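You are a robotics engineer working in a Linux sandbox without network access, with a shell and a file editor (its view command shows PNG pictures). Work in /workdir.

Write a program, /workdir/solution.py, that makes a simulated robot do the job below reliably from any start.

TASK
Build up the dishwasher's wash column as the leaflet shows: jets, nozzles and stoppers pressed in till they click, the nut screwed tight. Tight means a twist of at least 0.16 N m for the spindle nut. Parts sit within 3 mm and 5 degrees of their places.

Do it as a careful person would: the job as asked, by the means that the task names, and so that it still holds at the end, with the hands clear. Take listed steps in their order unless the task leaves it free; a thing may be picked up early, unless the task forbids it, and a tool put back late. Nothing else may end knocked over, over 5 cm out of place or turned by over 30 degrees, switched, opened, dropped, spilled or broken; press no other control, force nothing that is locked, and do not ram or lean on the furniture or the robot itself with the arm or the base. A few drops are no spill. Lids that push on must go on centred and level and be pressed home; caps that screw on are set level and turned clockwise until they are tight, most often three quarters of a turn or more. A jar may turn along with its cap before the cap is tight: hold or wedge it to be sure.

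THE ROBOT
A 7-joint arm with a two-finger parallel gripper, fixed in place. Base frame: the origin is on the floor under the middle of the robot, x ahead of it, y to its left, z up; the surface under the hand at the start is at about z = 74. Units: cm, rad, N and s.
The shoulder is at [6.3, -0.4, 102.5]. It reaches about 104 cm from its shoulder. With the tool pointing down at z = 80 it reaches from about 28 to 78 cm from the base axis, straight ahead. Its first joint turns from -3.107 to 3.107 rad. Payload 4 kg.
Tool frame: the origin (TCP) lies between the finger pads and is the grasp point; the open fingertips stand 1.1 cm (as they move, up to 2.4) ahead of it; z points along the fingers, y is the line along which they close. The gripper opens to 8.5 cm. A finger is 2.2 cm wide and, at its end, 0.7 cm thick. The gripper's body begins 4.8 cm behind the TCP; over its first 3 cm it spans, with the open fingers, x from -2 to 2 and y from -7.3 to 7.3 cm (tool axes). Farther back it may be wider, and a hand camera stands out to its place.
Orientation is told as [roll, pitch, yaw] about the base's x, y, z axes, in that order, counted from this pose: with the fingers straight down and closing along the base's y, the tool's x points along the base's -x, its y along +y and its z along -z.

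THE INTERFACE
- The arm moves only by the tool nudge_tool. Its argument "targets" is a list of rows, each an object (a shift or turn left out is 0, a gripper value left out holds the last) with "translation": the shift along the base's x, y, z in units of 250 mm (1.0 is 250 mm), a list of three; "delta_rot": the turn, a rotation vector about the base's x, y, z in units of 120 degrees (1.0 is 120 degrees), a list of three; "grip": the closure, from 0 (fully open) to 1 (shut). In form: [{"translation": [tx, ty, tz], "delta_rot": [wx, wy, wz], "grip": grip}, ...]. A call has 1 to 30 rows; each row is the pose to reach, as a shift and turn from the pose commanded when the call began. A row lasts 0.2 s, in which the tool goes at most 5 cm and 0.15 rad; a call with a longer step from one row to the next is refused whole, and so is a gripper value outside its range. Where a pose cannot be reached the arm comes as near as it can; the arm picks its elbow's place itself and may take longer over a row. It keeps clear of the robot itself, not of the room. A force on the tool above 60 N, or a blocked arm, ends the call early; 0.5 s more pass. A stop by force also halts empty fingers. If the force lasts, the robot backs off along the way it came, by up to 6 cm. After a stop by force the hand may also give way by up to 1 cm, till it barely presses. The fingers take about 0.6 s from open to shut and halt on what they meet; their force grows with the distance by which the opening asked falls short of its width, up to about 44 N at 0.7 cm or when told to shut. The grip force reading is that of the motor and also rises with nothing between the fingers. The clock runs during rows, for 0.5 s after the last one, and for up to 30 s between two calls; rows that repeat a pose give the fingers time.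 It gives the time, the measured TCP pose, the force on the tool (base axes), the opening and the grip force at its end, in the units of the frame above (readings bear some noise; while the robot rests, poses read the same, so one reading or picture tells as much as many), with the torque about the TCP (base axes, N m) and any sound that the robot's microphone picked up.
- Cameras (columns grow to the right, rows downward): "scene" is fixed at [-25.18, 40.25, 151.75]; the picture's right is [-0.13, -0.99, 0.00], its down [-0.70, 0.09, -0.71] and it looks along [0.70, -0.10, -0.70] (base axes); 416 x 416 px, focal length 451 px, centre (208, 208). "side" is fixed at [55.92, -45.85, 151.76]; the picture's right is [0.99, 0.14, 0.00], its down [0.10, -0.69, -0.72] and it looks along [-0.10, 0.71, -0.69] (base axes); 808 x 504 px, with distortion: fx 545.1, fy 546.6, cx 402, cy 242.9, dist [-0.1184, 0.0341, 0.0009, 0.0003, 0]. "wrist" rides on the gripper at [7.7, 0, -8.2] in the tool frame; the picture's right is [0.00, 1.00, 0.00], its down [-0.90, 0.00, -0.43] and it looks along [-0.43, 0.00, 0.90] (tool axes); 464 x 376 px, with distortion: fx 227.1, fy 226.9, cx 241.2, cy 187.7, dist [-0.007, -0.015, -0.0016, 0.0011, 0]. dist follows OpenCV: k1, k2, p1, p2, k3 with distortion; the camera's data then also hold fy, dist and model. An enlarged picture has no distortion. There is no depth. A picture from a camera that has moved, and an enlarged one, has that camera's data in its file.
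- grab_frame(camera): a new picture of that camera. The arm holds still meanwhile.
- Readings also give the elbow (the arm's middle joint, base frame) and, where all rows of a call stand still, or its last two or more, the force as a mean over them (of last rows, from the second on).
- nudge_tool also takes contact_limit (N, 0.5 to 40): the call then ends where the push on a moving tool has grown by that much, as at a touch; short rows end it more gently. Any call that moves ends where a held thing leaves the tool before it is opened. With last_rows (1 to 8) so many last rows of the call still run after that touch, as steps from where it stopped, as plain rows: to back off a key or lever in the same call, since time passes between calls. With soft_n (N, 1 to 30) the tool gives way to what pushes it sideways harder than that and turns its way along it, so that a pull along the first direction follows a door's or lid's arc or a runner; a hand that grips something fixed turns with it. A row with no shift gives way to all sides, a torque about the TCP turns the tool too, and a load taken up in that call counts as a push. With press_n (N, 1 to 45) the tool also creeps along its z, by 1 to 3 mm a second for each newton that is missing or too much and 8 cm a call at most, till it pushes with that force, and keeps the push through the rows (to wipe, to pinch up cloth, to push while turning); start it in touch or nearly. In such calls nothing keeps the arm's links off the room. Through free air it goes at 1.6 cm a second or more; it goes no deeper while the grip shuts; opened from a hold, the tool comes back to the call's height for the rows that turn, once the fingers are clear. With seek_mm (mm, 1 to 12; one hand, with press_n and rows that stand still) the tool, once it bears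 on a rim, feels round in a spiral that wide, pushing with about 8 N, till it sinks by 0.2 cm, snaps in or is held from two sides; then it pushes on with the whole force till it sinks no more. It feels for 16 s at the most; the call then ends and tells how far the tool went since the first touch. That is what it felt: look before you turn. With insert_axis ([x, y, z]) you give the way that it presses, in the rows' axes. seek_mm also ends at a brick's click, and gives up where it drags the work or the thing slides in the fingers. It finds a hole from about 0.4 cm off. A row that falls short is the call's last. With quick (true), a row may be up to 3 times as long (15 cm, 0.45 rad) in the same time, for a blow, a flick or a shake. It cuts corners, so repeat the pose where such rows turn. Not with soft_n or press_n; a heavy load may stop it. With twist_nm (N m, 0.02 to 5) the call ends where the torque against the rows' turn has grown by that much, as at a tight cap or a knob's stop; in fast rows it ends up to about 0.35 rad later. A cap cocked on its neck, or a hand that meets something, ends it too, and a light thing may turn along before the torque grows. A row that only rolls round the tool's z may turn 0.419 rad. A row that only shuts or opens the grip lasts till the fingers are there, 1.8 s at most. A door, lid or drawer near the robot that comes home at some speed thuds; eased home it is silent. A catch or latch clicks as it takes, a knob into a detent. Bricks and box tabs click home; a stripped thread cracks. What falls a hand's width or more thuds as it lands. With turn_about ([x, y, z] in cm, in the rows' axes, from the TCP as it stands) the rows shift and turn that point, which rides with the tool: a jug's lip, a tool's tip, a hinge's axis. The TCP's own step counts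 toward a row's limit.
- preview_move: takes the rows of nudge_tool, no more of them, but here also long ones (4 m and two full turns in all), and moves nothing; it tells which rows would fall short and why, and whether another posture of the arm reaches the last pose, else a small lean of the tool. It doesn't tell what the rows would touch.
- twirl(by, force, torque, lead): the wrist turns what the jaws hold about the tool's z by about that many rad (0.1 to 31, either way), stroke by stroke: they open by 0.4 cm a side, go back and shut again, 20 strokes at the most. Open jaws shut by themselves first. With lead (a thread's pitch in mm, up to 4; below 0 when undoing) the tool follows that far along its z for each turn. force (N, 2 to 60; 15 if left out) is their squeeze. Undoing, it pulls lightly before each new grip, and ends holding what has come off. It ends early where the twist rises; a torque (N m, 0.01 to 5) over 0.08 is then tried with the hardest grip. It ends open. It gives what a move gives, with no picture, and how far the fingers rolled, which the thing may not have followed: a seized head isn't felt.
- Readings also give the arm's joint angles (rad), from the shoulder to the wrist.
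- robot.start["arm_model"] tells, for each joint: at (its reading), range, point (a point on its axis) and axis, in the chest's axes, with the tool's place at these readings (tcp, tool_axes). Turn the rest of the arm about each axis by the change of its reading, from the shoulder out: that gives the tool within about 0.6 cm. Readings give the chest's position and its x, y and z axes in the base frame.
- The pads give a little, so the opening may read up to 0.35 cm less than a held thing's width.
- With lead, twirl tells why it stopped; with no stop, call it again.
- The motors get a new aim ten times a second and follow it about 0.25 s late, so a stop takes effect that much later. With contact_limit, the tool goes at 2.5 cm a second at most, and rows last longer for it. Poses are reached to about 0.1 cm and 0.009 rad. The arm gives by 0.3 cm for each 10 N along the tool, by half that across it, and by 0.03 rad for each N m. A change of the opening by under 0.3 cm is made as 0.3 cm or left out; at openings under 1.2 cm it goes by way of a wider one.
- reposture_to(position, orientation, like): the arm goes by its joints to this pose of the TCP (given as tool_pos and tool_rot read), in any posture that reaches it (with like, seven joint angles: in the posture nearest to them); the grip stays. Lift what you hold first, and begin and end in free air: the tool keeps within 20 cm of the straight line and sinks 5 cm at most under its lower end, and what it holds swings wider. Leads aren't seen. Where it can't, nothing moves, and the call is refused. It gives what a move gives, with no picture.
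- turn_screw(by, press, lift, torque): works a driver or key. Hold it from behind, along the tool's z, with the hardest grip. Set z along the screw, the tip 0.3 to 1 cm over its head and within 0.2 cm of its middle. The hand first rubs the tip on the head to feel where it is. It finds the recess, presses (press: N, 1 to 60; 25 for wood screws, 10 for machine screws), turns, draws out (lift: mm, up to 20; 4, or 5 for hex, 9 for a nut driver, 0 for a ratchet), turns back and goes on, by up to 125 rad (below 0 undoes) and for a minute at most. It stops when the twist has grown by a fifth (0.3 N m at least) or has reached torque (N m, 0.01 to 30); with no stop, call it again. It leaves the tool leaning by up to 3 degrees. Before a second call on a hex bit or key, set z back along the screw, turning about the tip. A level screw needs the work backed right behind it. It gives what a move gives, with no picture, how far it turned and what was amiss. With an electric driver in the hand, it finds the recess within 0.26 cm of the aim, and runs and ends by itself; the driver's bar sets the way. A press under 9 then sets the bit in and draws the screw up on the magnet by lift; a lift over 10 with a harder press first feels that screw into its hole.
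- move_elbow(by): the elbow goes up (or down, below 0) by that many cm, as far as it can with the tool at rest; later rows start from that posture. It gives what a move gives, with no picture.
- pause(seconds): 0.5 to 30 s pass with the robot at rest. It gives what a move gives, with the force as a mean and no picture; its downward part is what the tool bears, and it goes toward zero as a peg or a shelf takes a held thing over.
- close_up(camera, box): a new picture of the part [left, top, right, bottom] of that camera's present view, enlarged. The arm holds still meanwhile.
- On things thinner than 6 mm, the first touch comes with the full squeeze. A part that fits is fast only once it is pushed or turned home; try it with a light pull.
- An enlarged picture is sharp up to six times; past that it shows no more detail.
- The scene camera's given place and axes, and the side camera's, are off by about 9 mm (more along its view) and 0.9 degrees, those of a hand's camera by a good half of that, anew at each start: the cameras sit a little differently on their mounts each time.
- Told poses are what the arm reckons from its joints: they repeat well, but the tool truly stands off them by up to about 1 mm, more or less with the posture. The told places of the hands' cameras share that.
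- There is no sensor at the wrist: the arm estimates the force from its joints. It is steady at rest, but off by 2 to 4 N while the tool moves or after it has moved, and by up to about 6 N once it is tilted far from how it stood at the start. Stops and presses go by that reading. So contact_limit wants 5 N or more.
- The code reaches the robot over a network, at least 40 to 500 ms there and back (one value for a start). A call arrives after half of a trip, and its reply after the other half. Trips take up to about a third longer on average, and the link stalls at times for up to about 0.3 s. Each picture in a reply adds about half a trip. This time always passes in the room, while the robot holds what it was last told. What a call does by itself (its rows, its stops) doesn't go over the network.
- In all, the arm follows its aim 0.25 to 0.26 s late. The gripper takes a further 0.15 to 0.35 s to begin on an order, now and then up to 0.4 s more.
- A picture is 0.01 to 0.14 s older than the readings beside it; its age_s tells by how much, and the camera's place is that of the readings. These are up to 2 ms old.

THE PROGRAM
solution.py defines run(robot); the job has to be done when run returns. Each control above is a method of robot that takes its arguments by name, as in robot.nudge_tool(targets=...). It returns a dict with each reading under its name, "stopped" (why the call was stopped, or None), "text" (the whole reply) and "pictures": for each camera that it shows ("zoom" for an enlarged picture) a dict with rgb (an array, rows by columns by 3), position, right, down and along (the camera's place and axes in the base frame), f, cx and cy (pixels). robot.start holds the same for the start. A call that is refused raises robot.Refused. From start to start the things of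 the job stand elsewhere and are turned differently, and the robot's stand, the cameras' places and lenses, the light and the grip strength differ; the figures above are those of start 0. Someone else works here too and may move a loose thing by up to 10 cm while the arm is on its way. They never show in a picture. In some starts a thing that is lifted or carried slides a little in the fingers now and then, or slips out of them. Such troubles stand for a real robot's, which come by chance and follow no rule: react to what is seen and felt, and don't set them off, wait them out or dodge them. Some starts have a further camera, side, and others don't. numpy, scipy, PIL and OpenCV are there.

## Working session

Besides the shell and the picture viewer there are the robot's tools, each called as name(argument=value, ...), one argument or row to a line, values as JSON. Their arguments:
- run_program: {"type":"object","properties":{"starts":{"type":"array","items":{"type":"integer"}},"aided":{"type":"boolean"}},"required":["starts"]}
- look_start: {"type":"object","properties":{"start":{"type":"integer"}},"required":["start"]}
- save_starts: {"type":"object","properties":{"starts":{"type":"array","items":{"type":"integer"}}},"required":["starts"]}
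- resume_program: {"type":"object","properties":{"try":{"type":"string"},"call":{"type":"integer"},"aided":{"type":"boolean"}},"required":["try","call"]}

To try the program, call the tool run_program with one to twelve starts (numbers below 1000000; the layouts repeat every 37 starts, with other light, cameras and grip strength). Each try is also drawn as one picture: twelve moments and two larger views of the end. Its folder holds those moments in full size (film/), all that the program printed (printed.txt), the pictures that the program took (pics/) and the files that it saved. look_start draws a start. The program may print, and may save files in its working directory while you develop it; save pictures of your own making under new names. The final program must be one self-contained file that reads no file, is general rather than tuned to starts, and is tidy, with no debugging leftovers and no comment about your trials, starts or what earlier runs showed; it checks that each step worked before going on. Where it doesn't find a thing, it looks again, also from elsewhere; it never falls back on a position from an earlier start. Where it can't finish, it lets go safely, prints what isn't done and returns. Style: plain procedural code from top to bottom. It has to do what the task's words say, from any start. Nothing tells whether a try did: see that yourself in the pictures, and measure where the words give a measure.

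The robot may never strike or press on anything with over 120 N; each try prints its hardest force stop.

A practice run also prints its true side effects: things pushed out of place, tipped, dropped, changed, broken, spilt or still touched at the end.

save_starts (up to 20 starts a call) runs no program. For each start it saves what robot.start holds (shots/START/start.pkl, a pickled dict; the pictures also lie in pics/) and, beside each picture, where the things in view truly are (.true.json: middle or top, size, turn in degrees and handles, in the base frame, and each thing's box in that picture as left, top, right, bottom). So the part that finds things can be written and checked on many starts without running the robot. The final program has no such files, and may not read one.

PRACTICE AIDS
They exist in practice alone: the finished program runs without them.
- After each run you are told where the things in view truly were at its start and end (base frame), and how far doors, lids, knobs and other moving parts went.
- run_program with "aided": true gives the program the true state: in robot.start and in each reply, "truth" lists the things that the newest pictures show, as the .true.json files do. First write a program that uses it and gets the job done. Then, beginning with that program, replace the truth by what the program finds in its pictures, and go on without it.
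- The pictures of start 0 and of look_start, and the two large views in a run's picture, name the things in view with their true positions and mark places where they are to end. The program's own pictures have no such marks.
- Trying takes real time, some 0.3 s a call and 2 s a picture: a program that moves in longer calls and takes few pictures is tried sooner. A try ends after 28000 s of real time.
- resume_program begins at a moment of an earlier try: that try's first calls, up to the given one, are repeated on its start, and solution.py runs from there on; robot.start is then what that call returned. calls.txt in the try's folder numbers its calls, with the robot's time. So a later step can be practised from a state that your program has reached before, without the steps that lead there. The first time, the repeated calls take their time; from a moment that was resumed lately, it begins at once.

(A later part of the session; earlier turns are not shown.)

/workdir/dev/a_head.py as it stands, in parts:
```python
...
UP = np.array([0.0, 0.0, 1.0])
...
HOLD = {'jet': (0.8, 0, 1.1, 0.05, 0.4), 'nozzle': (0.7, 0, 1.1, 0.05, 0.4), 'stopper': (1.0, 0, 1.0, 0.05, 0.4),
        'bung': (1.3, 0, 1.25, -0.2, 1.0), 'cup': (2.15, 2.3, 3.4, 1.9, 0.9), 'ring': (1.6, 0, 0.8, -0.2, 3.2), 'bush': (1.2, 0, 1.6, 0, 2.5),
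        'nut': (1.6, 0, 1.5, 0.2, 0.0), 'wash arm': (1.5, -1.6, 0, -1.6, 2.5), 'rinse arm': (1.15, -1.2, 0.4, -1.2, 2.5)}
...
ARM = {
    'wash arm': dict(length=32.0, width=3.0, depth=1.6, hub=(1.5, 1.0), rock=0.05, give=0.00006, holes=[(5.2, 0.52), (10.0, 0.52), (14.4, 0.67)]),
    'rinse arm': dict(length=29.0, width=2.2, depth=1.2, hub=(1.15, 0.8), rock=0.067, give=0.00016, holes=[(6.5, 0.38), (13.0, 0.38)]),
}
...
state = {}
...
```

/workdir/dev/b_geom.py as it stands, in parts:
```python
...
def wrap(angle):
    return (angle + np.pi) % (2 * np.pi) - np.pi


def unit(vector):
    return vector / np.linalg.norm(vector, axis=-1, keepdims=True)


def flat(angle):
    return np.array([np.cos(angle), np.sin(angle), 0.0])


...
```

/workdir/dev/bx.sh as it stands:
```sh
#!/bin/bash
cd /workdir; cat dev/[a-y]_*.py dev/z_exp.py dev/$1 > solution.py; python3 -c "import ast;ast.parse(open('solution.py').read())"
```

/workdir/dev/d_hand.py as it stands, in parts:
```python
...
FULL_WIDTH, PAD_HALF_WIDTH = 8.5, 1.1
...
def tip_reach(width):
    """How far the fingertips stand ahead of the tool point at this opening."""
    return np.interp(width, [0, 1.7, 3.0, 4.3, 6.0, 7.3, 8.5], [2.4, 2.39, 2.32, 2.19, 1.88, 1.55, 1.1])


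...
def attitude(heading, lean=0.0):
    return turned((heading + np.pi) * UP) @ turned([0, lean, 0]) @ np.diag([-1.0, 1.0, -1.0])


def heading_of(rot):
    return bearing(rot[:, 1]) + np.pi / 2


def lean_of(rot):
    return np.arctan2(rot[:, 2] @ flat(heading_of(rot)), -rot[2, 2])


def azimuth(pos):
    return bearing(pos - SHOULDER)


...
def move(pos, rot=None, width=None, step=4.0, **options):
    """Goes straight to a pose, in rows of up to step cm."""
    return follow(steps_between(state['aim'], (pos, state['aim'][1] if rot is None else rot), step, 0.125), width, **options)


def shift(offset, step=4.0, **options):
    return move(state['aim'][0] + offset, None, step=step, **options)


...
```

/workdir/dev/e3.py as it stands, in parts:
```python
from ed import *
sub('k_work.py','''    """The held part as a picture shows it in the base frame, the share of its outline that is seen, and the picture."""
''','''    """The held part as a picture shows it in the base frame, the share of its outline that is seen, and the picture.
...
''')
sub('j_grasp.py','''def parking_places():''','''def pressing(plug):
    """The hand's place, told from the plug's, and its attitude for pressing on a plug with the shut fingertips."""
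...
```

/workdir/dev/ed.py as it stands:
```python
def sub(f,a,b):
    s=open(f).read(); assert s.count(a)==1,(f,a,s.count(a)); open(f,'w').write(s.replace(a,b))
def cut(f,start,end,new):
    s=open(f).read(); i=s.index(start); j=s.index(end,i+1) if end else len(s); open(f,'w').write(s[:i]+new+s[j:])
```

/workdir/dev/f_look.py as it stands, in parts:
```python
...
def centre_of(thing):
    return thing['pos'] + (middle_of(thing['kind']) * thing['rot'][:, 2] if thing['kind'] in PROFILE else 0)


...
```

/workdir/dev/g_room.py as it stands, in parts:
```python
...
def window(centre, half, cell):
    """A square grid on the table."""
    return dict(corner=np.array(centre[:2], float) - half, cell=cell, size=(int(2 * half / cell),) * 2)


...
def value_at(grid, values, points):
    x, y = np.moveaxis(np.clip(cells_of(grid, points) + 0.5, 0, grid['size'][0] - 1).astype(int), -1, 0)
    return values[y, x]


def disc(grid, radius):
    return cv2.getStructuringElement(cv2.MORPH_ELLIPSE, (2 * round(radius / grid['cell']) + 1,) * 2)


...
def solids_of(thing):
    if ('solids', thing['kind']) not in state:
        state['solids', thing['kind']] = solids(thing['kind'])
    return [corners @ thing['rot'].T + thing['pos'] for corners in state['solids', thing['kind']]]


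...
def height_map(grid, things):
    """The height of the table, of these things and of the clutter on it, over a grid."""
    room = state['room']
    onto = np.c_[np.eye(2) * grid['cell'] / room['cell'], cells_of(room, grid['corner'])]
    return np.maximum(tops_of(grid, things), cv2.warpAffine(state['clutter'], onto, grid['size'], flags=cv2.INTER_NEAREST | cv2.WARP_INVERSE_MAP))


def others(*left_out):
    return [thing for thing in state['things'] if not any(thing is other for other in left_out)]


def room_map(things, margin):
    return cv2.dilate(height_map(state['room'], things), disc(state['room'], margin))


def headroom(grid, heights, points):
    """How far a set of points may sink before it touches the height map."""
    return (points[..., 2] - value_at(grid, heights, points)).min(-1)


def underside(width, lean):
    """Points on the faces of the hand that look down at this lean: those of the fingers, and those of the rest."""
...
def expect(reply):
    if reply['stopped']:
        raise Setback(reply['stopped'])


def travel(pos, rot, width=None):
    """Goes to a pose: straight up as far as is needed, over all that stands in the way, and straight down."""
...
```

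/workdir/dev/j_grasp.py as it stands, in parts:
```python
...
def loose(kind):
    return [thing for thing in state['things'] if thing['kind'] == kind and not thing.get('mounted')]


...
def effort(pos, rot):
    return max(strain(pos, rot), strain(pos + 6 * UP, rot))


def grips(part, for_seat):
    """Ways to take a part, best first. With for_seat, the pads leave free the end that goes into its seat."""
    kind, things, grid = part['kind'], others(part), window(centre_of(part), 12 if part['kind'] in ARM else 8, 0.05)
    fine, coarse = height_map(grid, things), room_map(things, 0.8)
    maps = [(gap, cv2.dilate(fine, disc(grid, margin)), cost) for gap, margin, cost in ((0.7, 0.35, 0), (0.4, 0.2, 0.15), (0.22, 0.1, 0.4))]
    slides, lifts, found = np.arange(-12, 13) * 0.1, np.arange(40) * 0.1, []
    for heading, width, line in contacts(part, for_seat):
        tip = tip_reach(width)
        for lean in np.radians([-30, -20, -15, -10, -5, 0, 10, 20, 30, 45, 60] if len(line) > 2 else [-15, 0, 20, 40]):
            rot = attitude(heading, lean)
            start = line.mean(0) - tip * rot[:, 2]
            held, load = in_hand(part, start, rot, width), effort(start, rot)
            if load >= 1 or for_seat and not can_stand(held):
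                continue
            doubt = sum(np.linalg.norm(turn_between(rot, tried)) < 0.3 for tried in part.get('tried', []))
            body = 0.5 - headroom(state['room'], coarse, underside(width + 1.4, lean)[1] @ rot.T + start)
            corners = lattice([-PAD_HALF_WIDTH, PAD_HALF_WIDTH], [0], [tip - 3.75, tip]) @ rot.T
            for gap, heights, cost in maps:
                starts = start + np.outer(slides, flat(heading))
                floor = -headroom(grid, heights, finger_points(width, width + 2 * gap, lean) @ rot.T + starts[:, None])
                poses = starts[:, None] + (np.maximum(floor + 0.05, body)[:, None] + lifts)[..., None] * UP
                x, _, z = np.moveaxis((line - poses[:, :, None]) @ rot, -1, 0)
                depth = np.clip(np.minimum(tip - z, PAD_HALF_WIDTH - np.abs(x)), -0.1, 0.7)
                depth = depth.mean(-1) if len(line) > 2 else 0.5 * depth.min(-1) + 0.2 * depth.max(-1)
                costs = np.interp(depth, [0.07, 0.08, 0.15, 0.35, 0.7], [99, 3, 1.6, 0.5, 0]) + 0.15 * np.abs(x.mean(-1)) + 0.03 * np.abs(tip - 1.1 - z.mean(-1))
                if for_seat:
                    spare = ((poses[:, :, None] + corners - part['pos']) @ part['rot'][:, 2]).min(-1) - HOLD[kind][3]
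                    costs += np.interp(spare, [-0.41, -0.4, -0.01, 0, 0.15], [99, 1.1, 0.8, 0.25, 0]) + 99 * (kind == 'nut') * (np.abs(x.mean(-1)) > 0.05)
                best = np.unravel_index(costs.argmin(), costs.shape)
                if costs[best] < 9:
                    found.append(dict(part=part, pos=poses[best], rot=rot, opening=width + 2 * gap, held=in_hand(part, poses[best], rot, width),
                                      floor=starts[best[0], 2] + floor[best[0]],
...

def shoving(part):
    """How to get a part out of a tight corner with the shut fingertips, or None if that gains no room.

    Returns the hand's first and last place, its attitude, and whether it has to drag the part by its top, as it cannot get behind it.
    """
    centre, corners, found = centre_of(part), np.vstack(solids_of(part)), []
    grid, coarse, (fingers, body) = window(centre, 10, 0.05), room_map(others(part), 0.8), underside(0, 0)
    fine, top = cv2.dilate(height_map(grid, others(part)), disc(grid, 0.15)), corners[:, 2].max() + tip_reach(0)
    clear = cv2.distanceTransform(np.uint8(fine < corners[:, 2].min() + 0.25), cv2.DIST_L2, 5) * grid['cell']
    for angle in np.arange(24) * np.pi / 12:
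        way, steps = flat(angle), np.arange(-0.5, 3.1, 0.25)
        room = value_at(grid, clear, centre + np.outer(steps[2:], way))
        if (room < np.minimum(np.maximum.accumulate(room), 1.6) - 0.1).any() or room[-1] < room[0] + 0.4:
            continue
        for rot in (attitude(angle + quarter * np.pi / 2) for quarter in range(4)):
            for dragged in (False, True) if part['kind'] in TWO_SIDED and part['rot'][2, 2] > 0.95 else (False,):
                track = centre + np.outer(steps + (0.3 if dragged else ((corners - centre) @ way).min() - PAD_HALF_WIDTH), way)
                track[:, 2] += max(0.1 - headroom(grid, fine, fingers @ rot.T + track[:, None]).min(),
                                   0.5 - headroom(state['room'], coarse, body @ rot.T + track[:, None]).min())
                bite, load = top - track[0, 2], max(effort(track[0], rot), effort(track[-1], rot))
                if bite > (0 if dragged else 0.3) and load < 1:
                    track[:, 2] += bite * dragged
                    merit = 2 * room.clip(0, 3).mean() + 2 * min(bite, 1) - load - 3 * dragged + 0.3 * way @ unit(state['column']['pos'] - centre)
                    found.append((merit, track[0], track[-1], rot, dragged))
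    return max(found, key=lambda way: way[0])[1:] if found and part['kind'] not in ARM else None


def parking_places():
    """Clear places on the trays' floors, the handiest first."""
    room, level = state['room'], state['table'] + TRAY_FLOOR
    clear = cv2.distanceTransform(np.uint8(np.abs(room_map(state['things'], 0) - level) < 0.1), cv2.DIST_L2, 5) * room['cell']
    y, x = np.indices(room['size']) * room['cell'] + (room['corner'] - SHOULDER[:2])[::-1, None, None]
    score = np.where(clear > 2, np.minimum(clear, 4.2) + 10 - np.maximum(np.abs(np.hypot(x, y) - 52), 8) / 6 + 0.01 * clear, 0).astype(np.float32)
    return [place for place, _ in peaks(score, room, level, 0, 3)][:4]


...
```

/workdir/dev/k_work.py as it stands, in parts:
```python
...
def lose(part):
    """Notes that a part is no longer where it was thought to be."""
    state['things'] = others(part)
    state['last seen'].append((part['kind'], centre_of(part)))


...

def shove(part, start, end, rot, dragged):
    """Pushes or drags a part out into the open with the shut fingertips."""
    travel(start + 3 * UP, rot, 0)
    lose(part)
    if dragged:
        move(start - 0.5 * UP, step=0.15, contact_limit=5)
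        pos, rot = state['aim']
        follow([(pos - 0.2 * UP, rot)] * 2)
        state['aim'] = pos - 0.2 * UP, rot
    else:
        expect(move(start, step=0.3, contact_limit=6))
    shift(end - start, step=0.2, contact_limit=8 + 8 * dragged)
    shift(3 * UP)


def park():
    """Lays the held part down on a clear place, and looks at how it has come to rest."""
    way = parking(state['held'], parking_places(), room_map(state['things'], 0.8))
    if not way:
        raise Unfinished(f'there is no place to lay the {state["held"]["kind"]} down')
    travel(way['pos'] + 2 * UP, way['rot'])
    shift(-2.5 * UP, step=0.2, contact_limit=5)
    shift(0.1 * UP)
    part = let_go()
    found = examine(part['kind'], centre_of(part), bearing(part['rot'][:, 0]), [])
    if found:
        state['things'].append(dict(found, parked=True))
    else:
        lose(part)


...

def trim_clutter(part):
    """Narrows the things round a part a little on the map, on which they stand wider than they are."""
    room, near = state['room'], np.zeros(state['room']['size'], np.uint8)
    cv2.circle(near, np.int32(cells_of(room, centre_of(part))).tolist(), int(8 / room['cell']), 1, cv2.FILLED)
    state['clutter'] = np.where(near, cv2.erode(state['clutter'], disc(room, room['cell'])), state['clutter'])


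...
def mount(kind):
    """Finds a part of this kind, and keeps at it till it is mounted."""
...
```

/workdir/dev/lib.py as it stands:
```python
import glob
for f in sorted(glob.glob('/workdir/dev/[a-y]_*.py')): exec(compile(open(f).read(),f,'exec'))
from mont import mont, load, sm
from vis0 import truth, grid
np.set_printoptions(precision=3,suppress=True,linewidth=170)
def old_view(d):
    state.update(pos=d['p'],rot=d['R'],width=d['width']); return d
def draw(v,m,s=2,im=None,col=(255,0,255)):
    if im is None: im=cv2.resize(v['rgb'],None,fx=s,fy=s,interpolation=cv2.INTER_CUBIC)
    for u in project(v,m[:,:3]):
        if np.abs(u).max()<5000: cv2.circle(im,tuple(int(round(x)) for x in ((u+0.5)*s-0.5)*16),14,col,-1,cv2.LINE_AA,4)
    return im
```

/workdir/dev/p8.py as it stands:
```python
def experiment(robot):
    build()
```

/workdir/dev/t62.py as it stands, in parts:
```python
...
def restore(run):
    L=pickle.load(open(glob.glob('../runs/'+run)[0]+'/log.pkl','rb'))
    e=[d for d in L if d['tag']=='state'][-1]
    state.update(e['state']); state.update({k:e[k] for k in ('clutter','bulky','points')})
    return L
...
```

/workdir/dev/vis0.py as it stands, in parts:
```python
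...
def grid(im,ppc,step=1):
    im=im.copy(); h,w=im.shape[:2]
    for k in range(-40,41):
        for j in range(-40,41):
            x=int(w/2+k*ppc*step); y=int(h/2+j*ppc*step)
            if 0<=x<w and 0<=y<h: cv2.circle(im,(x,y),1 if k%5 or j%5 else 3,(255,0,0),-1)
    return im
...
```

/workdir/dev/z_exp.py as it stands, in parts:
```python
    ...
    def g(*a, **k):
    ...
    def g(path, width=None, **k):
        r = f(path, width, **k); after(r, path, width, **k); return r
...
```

```bash
cd /workdir/runs; cut -c1-260 044_start21/out.txt
```

```text
 1228 845   > search
 1228 845   > shove
 1252 846       go shove 12 [27.54 40.36 81.86] {} -> [27.54, 40.23, 81.84] [-0.4, -0.1, -1.4] [-0.17, 0.0, -0.08] w 0.00  
 1253 847       go shove 1 [27.54 40.36 80.61] {'contact_limit': 12} -> [27.6, 40.27, 80.55] [-1.4, 0.7, -0.5] [-0.36, -0.17, 0.0] w 0.00  
 1258 848    .shove 5 p [27.59, 40.25, 77.58] F [-1.3, 0.9, 1.3] w 0.00 25.30 stop stopped in row 22: the force on the tool changed b 
 1258 848       go shove 24 [27.54 40.36 77.11] {'contact_limit': 5} -> [27.59, 40.25, 77.58] [-1.3, 0.9, 1.3] [-0.36, -0.07, 0.12] w 0.00 stopped in row 22: the force on the tool changed by as much as was asked; the commanded pose now lies on the row's line, 
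 1259 849       go shove 2 [27.59 40.32 77.38] {} -> [27.6, 40.26, 77.57] [-1.5, 0.1, 4.6] [-0.33, 0.02, 0.13] w 0.00  
 1264 850       go shove 18 [30.06 42.79 77.38] {'contact_limit': 16} -> [30.05, 42.73, 77.31] [0.2, -0.3, -1.0] [-0.18, 0.0, -0.11] w 0.00  
 1264 851       go shove 1 [30.06 42.79 80.38] {} -> [30.03, 42.73, 80.42] [-0.4, 1.7, -0.1] [-0.41, 0.06, -0.34] w 0.00  
 1264 851   > search
 1266 852       go search 4 [32.69 34.67 87.61] {} -> [32.61, 34.56, 87.59] [0.9, -0.5, 0.1] [-0.11, 0.19, -0.13] w 8.52  
 1267 854       go examine 1 [32.63 34.59 87.51] {} -> [32.63, 34.46, 87.5] [1.2, 0.6, 0.6] [-0.2, 0.27, -0.02] w 8.52  
 1268 856       go examine 4 [24.69 41.89 84.41] {} -> [24.61, 41.88, 84.34] [0.3, -0.3, 0.6] [0.04, 0.0, -0.05] w 8.52  
 1268 857   identify ring [27.63 40.42 74.71] share 0.92 [27.65 40.5  74.86] [-0. -0.  1.] #3
 1268 857 [27.65 40.5  74.41]
 1268 857   > search
 1268 857   plan ring seat [27.65 40.5  74.81] tilt 0 lean 0 -0 head -2 w 3.20 3.64 cost 3.27 0.00 short 0 
 1283 858       go take 13 [28.15 41.37 80.61] {} -> [28.09, 41.28, 80.64] [-0.4, 0.4, 0.1] [-0.21, 0.0, -0.07] w 3.64  
 1284 859       go take 1 [28.15 41.37 80.26] {'contact_limit': 12} -> [28.15, 41.29, 80.27] [-1.1, 0.7, -0.2] [-0.21, -0.13, -0.01] w 3.64  
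 1284 860     fit refit_loose ring share 0.96 d [ 0.02 -0.02  0.02] turn [-0.  0. -0.] #4
 1284 861       go take 1 [28.16 41.34 79.76] {} -> [28.14, 41.28, 79.73] [-1.0, 0.4, -0.9] [-0.11, -0.17, -0.02] w 3.64  
 1286 862       go touch_down 6 [28.16 41.34 77.06] {'contact_limit': 8} -> [28.1, 41.25, 77.03] [0.7, 1.1, 0.3] [-0.18, 0.23, 0.07] w 3.64  
 1289 863       go touch_down 10 [28.16 41.34 76.31] {'contact_limit': 5} -> [28.11, 41.31, 76.67] [-0.1, 0.1, 0.4] [-0.11, 0.1, 0.07] w 3.64 stopped in row 9: the force on the tool changed by as much as was asked; the commanded pose now lies on the row's line
 1289 863    rise 0.01
 1290 864       go take 1 [28.16 41.34 76.76] {} -> [28.23, 41.19, 76.78] [0.0, 0.9, -0.2] [-0.27, 0.14, -0.02] w 3.64  
 1291 865       go take 3 [28.12 41.38 76.75] {} -> [28.14, 41.29, 76.78] [1.0, 0.6, -0.7] [-0.15, 0.19, -0.07] w 3.64  
 1292 866       go take 1 [28.12 41.38 76.75] {} -> [28.14, 41.29, 76.77] [1.0, 0.6, -0.7] [-0.15, 0.21, -0.08] w 3.04  
 1292 867     held d [ 0.02  0.   -0.04] y 0.01 -0 [0.98, 0.98] #5
 1293 868       go take 3 [28.12 41.38 79.75] {} -> [28.12, 41.25, 79.76] [-0.3, 0.2, 0.1] [-0.12, -0.08, -0.22] w 3.04  
 1293 868    taken w 3.04 held [-1.05  0.    2.4 ] lean -0 [0.8, 0.98, 0.98] #5
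 1293 868 DONE
```

```bash
cd /workdir/dev; cat ed.py; cat t62.py; cat t73.py | head -40
```

```text
def sub(f,a,b):
    s=open(f).read(); assert s.count(a)==1,(f,a,s.count(a)); open(f,'w').write(s.replace(a,b))
def cut(f,start,end,new):
    s=open(f).read(); i=s.index(start); j=s.index(end,i+1) if end else len(s); open(f,'w').write(s[:i]+new+s[j:])
from lib import *
import pickle
def restore(run):
    L=pickle.load(open(glob.glob('../runs/'+run)[0]+'/log.pkl','rb'))
    e=[d for d in L if d['tag']=='state'][-1]
    state.update(e['state']); state.update({k:e[k] for k in ('clutter','bulky','points')})
    return L
def show(c,half,cell,lo=74,hi=90,pts=False):
    g=window(c,half,cell); h=height_map(g,state['things'])
    im=cv2.applyColorMap(np.uint8(np.clip((h-lo)/(hi-lo),0,1)*255),cv2.COLORMAP_TURBO)[:,:,::-1].copy()
    if pts:
        for p in state['points']:
            x,y=np.int32(cells_of(g,p))
            if 0<=x<g['size'][0] and 0<=y<g['size'][0]: im[y,x]=255
    return im[::-1]
if __name__=='__main__':
    restore('041_start21'); p=loose('ring')[0]; a=show(p['pos'],6,0.02,74,76)
    tray=[t for t in state['things'] if t['kind']=='wash tray'][0]; print((p['pos']-tray['pos'])@tray['rot'])
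    restore('041_start27'); p=loose('cup')[0]; print(p['pos'],apart(p['pos'],SHOULDER)); state['clutter'][:]=74; map_clutter(); b=show(p['pos'],30,0.1,74,95,True)
    for fs in (True,False):
        G=grips(p,fs); print(fs,len(G),[(round(g['cost'],2),round(np.degrees(lean_of(g['rot']))),round(np.degrees(wrap(heading_of(g['rot'])-azimuth(g['pos']))))) for g in G[:10]])
    for lean in (30,40,45,50,60,70):
        print(lean,[round(effort(p['pos']+3*UP-2.2*attitude(azimuth(p['pos'])+h,np.radians(lean))[:,2],attitude(azimuth(p['pos'])+h,np.radians(lean))),2) for h in np.arange(-4,5)*np.pi/12])
    mont([a,b],2)
from t62 import *
restore('041_start21'); p=loose('ring')[0]; print(centre_of(p),shoving(p))
```

```bash
cd /workdir/dev; python3 - <<'E'
from ed import sub, cut
cut('k_work.py', "def shove(", "def park(", '''def shove(part, start, end, rot):
    """Pushes a part out into the open with the shut fingertips."""
    travel(start + 3 * UP, rot, 0)
    lose(part)
    expect(move(start, step=0.3, contact_limit=6))
    shift(end - start, step=0.2, contact_limit=8)
    shift(3 * UP)


''')
cut('j_grasp.py', "def shoving(", "def parking_places(", '''def shoving(part):
    """How to push a part out of a tight corner with the shut fingertips: the hand's first and last place and its attitude, or None."""
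    centre, corners, found = centre_of(part), np.vstack(solids_of(part)), []
    grid, coarse, (fingers, body) = window(centre, 10, 0.05), room_map(others(part), 0.8), underside(0, 0)
    fine, top = cv2.dilate(height_map(grid, others(part)), disc(grid, 0.15)), corners[:, 2].max() + tip_reach(0)
    clear = cv2.distanceTransform(np.uint8(fine < corners[:, 2].min() + 0.25), cv2.DIST_L2, 5) * grid['cell']
    for angle in np.arange(24) * np.pi / 12:
        way, steps = flat(angle), np.arange(-0.5, 3.1, 0.25)
        room = value_at(grid, clear, centre + np.outer(steps[2:], way))
        if (room < np.minimum(np.maximum.accumulate(room), 1.6) - 0.1).any() or room[-1] < room[0] + 0.4:
            continue
        for rot in (attitude(angle + quarter * np.pi / 2) for quarter in range(4)):
            track = centre + np.outer(steps + ((corners - centre) @ way).min() - PAD_HALF_WIDTH, way)
            track[:, 2] += max(0.1 - headroom(grid, fine, fingers @ rot.T + track[:, None]).min(),
                               0.5 - headroom(state['room'], coarse, body @ rot.T + track[:, None]).min())
            bite, load = top - track[0, 2], max(effort(track[0], rot), effort(track[-1], rot))
            if bite > 0.3 and load < 1:
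                merit = 2 * room.clip(0, 3).mean() + 2 * min(bite, 1) - load + 0.3 * way @ unit(state['column']['pos'] - centre)
                found.append((merit, track[0], track[-1], rot))
    return max(found, key=lambda way: way[0])[1:] if found and part['kind'] not in ARM else None


''')
sub('j_grasp.py', """    \"\"\"Ways to take a part, best first. With for_seat, the pads leave free the end that goes into its seat.\"\"\"
""", """    \"\"\"Ways to take a part, best first. With for_seat, the pads leave free the end that goes into its seat.

    At a pinch, the pads' edges hold an upright round part a little short of its middle.
    \"\"\"
""")
sub('j_grasp.py', """    slides, lifts, found = np.arange(-12, 13) * 0.1, np.arange(40) * 0.1, []
""", """    slides, lifts, found = np.arange(-15, 16) * 0.1, np.arange(40) * 0.1, []
    short = 0.2 * HOLD[kind][0] * (kind not in ARM and abs(part['rot'][2, 2]) > 0.98)
""")
sub('j_grasp.py', """                depth = np.clip(np.minimum(tip - z, PAD_HALF_WIDTH - np.abs(x)), -0.1, 0.7)
""", """                overlap = PAD_HALF_WIDTH - np.abs(x)
                depth = np.clip(np.minimum(tip - z, np.maximum(overlap, np.minimum(overlap + short, 0.1))), -0.1, 0.7)
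""")
E
cat > t74.py <<'E'
from t62 import *
restore('041_start21'); p=loose('ring')[0]; print(centre_of(p),shoving(p))
p['tried']=[]
for d in ([0,0],[0.05,0],[0,0.05],[-.05,0],[0,-.05],[-0.07,-0.07],[0,-0.12]):
  q=dict(p,pos=p['pos']+[*d,0]); state['things']=others(p)+[q]
  for fs in (True,False):
    G=grips(q,fs); print(d,fs,len(G),[(round(g['cost'],2),round(np.degrees(lean_of(g['rot']))),round(np.degrees(wrap(heading_of(g['rot'])-azimuth(g['pos'])))),g['held']['pos'].round(2).tolist()) for g in G[:3]])
  state['things']=others(q)+[p]
E
python3 t74.py
```

```text
[27.686 40.506 74.808] None
[0, 0] True 5 [(np.float64(3.29), 0, -2, [-1.1, 0.0, 2.35]), (np.float64(3.32), 0, 13, [-1.3, 0.0, 2.35]), (np.float64(3.89), 10, 13, [-1.32, 0.0, 2.31])]
[0, 0] False 5 [(np.float64(3.29), 0, -2, [-1.1, 0.0, 2.35]), (np.float64(3.32), 0, 13, [-1.3, 0.0, 2.35]), (np.float64(3.89), 10, 13, [-1.32, 0.0, 2.31])]
[0.05, 0] True 4 [(np.float64(3.3), 0, 13, [-1.2, 0.0, 2.35]), (np.float64(3.32), 0, -2, [-1.3, 0.0, 2.35]), (np.float64(3.88), 10, 13, [-1.32, 0.0, 2.31])]
[0.05, 0] False 4 [(np.float64(3.3), 0, 13, [-1.2, 0.0, 2.35]), (np.float64(3.32), 0, -2, [-1.3, 0.0, 2.35]), (np.float64(3.88), 10, 13, [-1.32, 0.0, 2.31])]
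[0, 0.05] True 5 [(np.float64(3.27), 0, -2, [-1.0, 0.0, 2.35]), (np.float64(3.3), 0, 13, [-1.2, 0.0, 2.35]), (np.float64(3.88), 10, 13, [-1.32, 0.0, 2.31])]
[0, 0.05] False 5 [(np.float64(3.27), 0, -2, [-1.0, 0.0, 2.35]), (np.float64(3.3), 0, 13, [-1.2, 0.0, 2.35]), (np.float64(3.88), 10, 13, [-1.32, 0.0, 2.31])]
[-0.05, 0] True 5 [(np.float64(3.27), 0, -2, [-1.0, 0.0, 2.35]), (np.float64(3.32), 0, 13, [-1.3, 0.0, 2.35]), (np.float64(4.2), 10, 13, [-1.34, 0.0, 2.41])]
[-0.05, 0] False 5 [(np.float64(3.27), 0, -2, [-1.0, 0.0, 2.35]), (np.float64(3.32), 0, 13, [-1.3, 0.0, 2.35]), (np.float64(4.2), 10, 13, [-1.34, 0.0, 2.41])]
[0, -0.05] True 4 [(np.float64(3.32), 0, -2, [-1.3, 0.0, 2.35]), (np.float64(3.32), 0, 13, [-1.3, 0.0, 2.35]), (np.float64(4.2), 10, 13, [-1.34, 0.0, 2.41])]
[0, -0.05] False 4 [(np.float64(3.32), 0, -2, [-1.3, 0.0, 2.35]), (np.float64(3.32), 0, 13, [-1.3, 0.0, 2.35]), (np.float64(4.2), 10, 13, [-1.34, 0.0, 2.41])]
[-0.07, -0.07] True 2 [(np.float64(3.29), 0, -2, [-1.1, 0.0, 2.35]), (np.float64(4.4), 45, 149, [-1.47, 0.0, 2.36])]
[-0.07, -0.07] False 2 [(np.float64(3.29), 0, -2, [-1.1, 0.0, 2.35]), (np.float64(4.4), 45, 149, [-1.47, 0.0, 2.36])]
[0, -0.12] True 0 []
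[0, -0.12] False 0 []
```

```bash
cd /workdir/dev; python3 - <<'E'
from ed import sub, cut
sub('j_grasp.py', """    At a pinch, the pads' edges hold an upright round part a little short of its middle.
""", """    An upright part that is cornered may be held by the pads' edges, a little short of its middle.
""")
sub('j_grasp.py', """    slides, lifts, found = np.arange(-15, 16) * 0.1, np.arange(40) * 0.1, []
    short = 0.2 * HOLD[kind][0] * (kind not in ARM and abs(part['rot'][2, 2]) > 0.98)
""", """    short = 0.36 * HOLD[kind][0] if part.get('cornered') and kind not in ARM and abs(part['rot'][2, 2]) > 0.98 else 0
    slides, lifts, found = np.arange(-12 - round(10 * short), 13 + round(10 * short)) * 0.1, np.arange(40) * 0.1, []
""")
sub('k_work.py', """        trim_clutter(part)
    raise""", """        part['cornered'] = True
        trim_clutter(part)
    raise""")
E
sed -i "s/^p\['tried'\]=\[\]/p['tried']=[]; p['cornered']=True/" t74.py; python3 t74.py | cut -c1-200
cat > p19.py <<'E'
def experiment(robot):
    restore(state['robot'], '041_start21', 844)
    tray = [t for t in state['things'] if t['kind'] == 'wash tray'][0]
    tray['pos'] = tray['pos'] + [0.0, 0.15, 0]
    mount('ring')
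E
./bx.sh p19.py
```

```text
[27.686 40.506 74.808] None
[0, 0] True 8 [(np.float64(3.1), 0, 13, [-1.5, 0.0, 2.35]), (np.float64(3.29), 0, -2, [-1.1, 0.0, 2.35]), (np.float64(3.32), 0, 13, [-1.3, 0.0, 2.35])]
[0, 0] False 8 [(np.float64(3.1), 0, 13, [-1.5, 0.0, 2.35]), (np.float64(3.29), 0, -2, [-1.1, 0.0, 2.35]), (np.float64(3.32), 0, 13, [-1.3, 0.0, 2.35])]
[0.05, 0] True 8 [(np.float64(3.1), 0, 13, [-1.5, 0.0, 2.35]), (np.float64(3.3), 0, 13, [-1.2, 0.0, 2.35]), (np.float64(3.32), 0, -2, [-1.3, 0.0, 2.35])]
[0.05, 0] False 8 [(np.float64(3.1), 0, 13, [-1.5, 0.0, 2.35]), (np.float64(3.3), 0, 13, [-1.2, 0.0, 2.35]), (np.float64(3.32), 0, -2, [-1.3, 0.0, 2.35])]
[0, 0.05] True 8 [(np.float64(3.1), 0, 13, [-1.5, 0.0, 2.35]), (np.float64(3.27), 0, -2, [-1.0, 0.0, 2.35]), (np.float64(3.3), 0, 13, [-1.2, 0.0, 2.35])]
[0, 0.05] False 8 [(np.float64(3.1), 0, 13, [-1.5, 0.0, 2.35]), (np.float64(3.27), 0, -2, [-1.0, 0.0, 2.35]), (np.float64(3.3), 0, 13, [-1.2, 0.0, 2.35])]
[-0.05, 0] True 8 [(np.float64(3.1), 0, 13, [-1.5, 0.0, 2.35]), (np.float64(3.27), 0, -2, [-1.0, 0.0, 2.35]), (np.float64(3.32), 0, 13, [-1.3, 0.0, 2.35])]
[-0.05, 0] False 8 [(np.float64(3.1), 0, 13, [-1.5, 0.0, 2.35]), (np.float64(3.27), 0, -2, [-1.0, 0.0, 2.35]), (np.float64(3.32), 0, 13, [-1.3, 0.0, 2.35])]
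[0, -0.05] True 8 [(np.float64(3.1), 0, 13, [-1.5, 0.0, 2.35]), (np.float64(3.32), 0, -2, [-1.3, 0.0, 2.35]), (np.float64(3.32), 0, 13, [-1.3, 0.0, 2.35])]
[0, -0.05] False 8 [(np.float64(3.1), 0, 13, [-1.5, 0.0, 2.35]), (np.float64(3.32), 0, -2, [-1.3, 0.0, 2.35]), (np.float64(3.32), 0, 13, [-1.3, 0.0, 2.35])]
[-0.07, -0.07] True 5 [(np.float64(3.29), 0, -2, [-1.1, 0.0, 2.35]), (np.float64(3.33), 0, 13, [-1.4, 0.0, 2.35]), (np.float64(3.91), 10, 13, [-1.42, 0.0, 2.29])]
[-0.07, -0.07] False 5 [(np.float64(3.29), 0, -2, [-1.1, 0.0, 2.35]), (np.float64(3.33), 0, 13, [-1.4, 0.0, 2.35]), (np.float64(3.91), 10, 13, [-1.42, 0.0, 2.29])]
[0, -0.12] True 3 [(np.float64(3.33), 0, 13, [-1.4, 0.0, 2.35]), (np.float64(3.91), 10, 13, [-1.42, 0.0, 2.29]), (np.float64(3.91), -10, -167, [1.42, 0.0, 2.29])]
[0, -0.12] False 3 [(np.float64(3.33), 0, 13, [-1.4, 0.0, 2.35]), (np.float64(3.91), 10, 13, [-1.42, 0.0, 2.29]), (np.float64(3.91), -10, -167, [1.42, 0.0, 2.29])]
```

resume_program(
  try="041_start21",
  call=844,
)

```text
start 21: the program ran to its end; ended at 1285 s after 24 calls; force stops 0; side effects: none; picture: runs/045_start21/film.png
truly, at the start (base frame, cm): wash column middle [51.3, 39.8, 81.1], turned 44.0 degrees; filter cup middle [42.3, 58.5, 76.1], turned -92.0 degrees; filter cup middle [69.6, 35.0, 76.1], turned -22.0 degrees; drain bung middle [76.4, 29.7, 76.2], turned -45.0 degrees; slip ring middle [27.7, 40.5, 74.8], turned 99.0 degrees; slip ring middle [55.2, 13.7, 74.8], turned -175.0 degrees; spacer bush middle [38.5, 43.9, 74.8], turned -96.0 degrees; wash arm middle [27.9, 61.9, 76.5], turned 45.0 degrees; rinse arm middle [76.8, 19.5, 76.0], turned 39.0 degrees; wash jet middle [19.6, 48.2, 75.2], turned 27.0 degrees;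 wash jet middle [27.5, 47.7, 75.2], turned -97.0 degrees; wash jet middle [34.1, 52.9, 75.2], turned -103.0 degrees; wash jet middle [25.2, 70.1, 74.8], turned 171.0 degrees; arm stopper middle [34.0, 64.2, 75.6], turned -103.0 degrees; arm stopper middle [18.5, 67.6, 75.0], turned 44.0 degrees; rinse nozzle middle [75.3, 6.4, 74.7], turned 148.0 degrees
truly, at the end (base frame, cm): wash column middle [51.3, 39.8, 81.1], turned 44.0 degrees; filter cup middle [46.0, 36.3, 76.5], turned 147.0 degrees; filter cup middle [54.8, 45.0, 76.5], turned -177.0 degrees; drain bung middle [54.5, 36.4, 76.6], turned 49.0 degrees; slip ring middle [51.3, 39.7, 86.4], turned 63.0 degrees; slip ring middle [51.3, 39.7, 79.4], turned -143.0 degrees; spacer bush middle [51.3, 39.8, 83.2], turned 157.0 degrees; wash arm middle [51.2, 39.8, 81.1], turned 70.0 degrees; rinse arm middle [51.3, 39.8, 85.0], turned 45.0 degrees; wash jet middle [54.6, 49.2, 81.7], turned 145.0 degrees; wash jet middle [49.5, 34.9, 81.7], turned -17.0 degrees; wash jet middle [53.0, 44.7, 81.7], turned -163.0 degrees; wash jet middle [47.9, 30.4, 81.7], turned 173.0 degrees; arm stopper middle [46.3, 26.2, 81.7], turned -132.0 degrees; arm stopper middle [56.2, 53.5, 81.7], turned 52.0 degrees; rinse nozzle middle [46.7, 35.1, 85.5], turned -55.0 degrees
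```

```bash
cd /workdir/runs; cut -c1-220 045_start21/out.txt; cd ../dev; ./bx.sh p8.py
```

```text
 1228 845 MOUNT ring
 1228 845   > search
 1228 845   > TRIM
 1228 845   plan ring seat [27.69 40.51 74.81] tilt 0 lean 0 0 head 13 w 3.20 3.64 cost 3.33 0.00 short 0 
 1264 848     fit refit_loose ring share 0.96 d [ 0.   -0.01  0.01] turn [-0.  0. -0.] #2
 1270 852    rise 0.03
 1272 855     held d [-0.08  0.   -0.01] y -0.00 -1 [0.98, 0.98] #3
 1274 856    taken w 2.92 held [-1.51  0.    2.38] lean -1 [0.8, 0.98, 0.98] #3
 1274 856   seat [0. 0. 9.] lean -1 head 2 short 0.00
 1277 859     held d [-0.01  0.    0.01] y -0.01 0 [0.96, 0.96] #4
 1282 862    .feel_in 7 p [52.38, 40.82, 88.32] F [-0.3, 0.5, 0.9] w 2.89 34.90 stop stopped in row 4: the force on the tool changed by 
 1282 862    fed h -0.05 sag 0.00 
 1285 866     fit sits ring share 0.82 d [ 0.02 -0.04  0.03] turn [-0.  0.  0.] #5
 1285 866     fit sits ring share 0.82 d [ 0.02 -0.04  0.03] turn [-0.  0.  0.] #5
 1285 866    sits True
 1285 866 DONE
```

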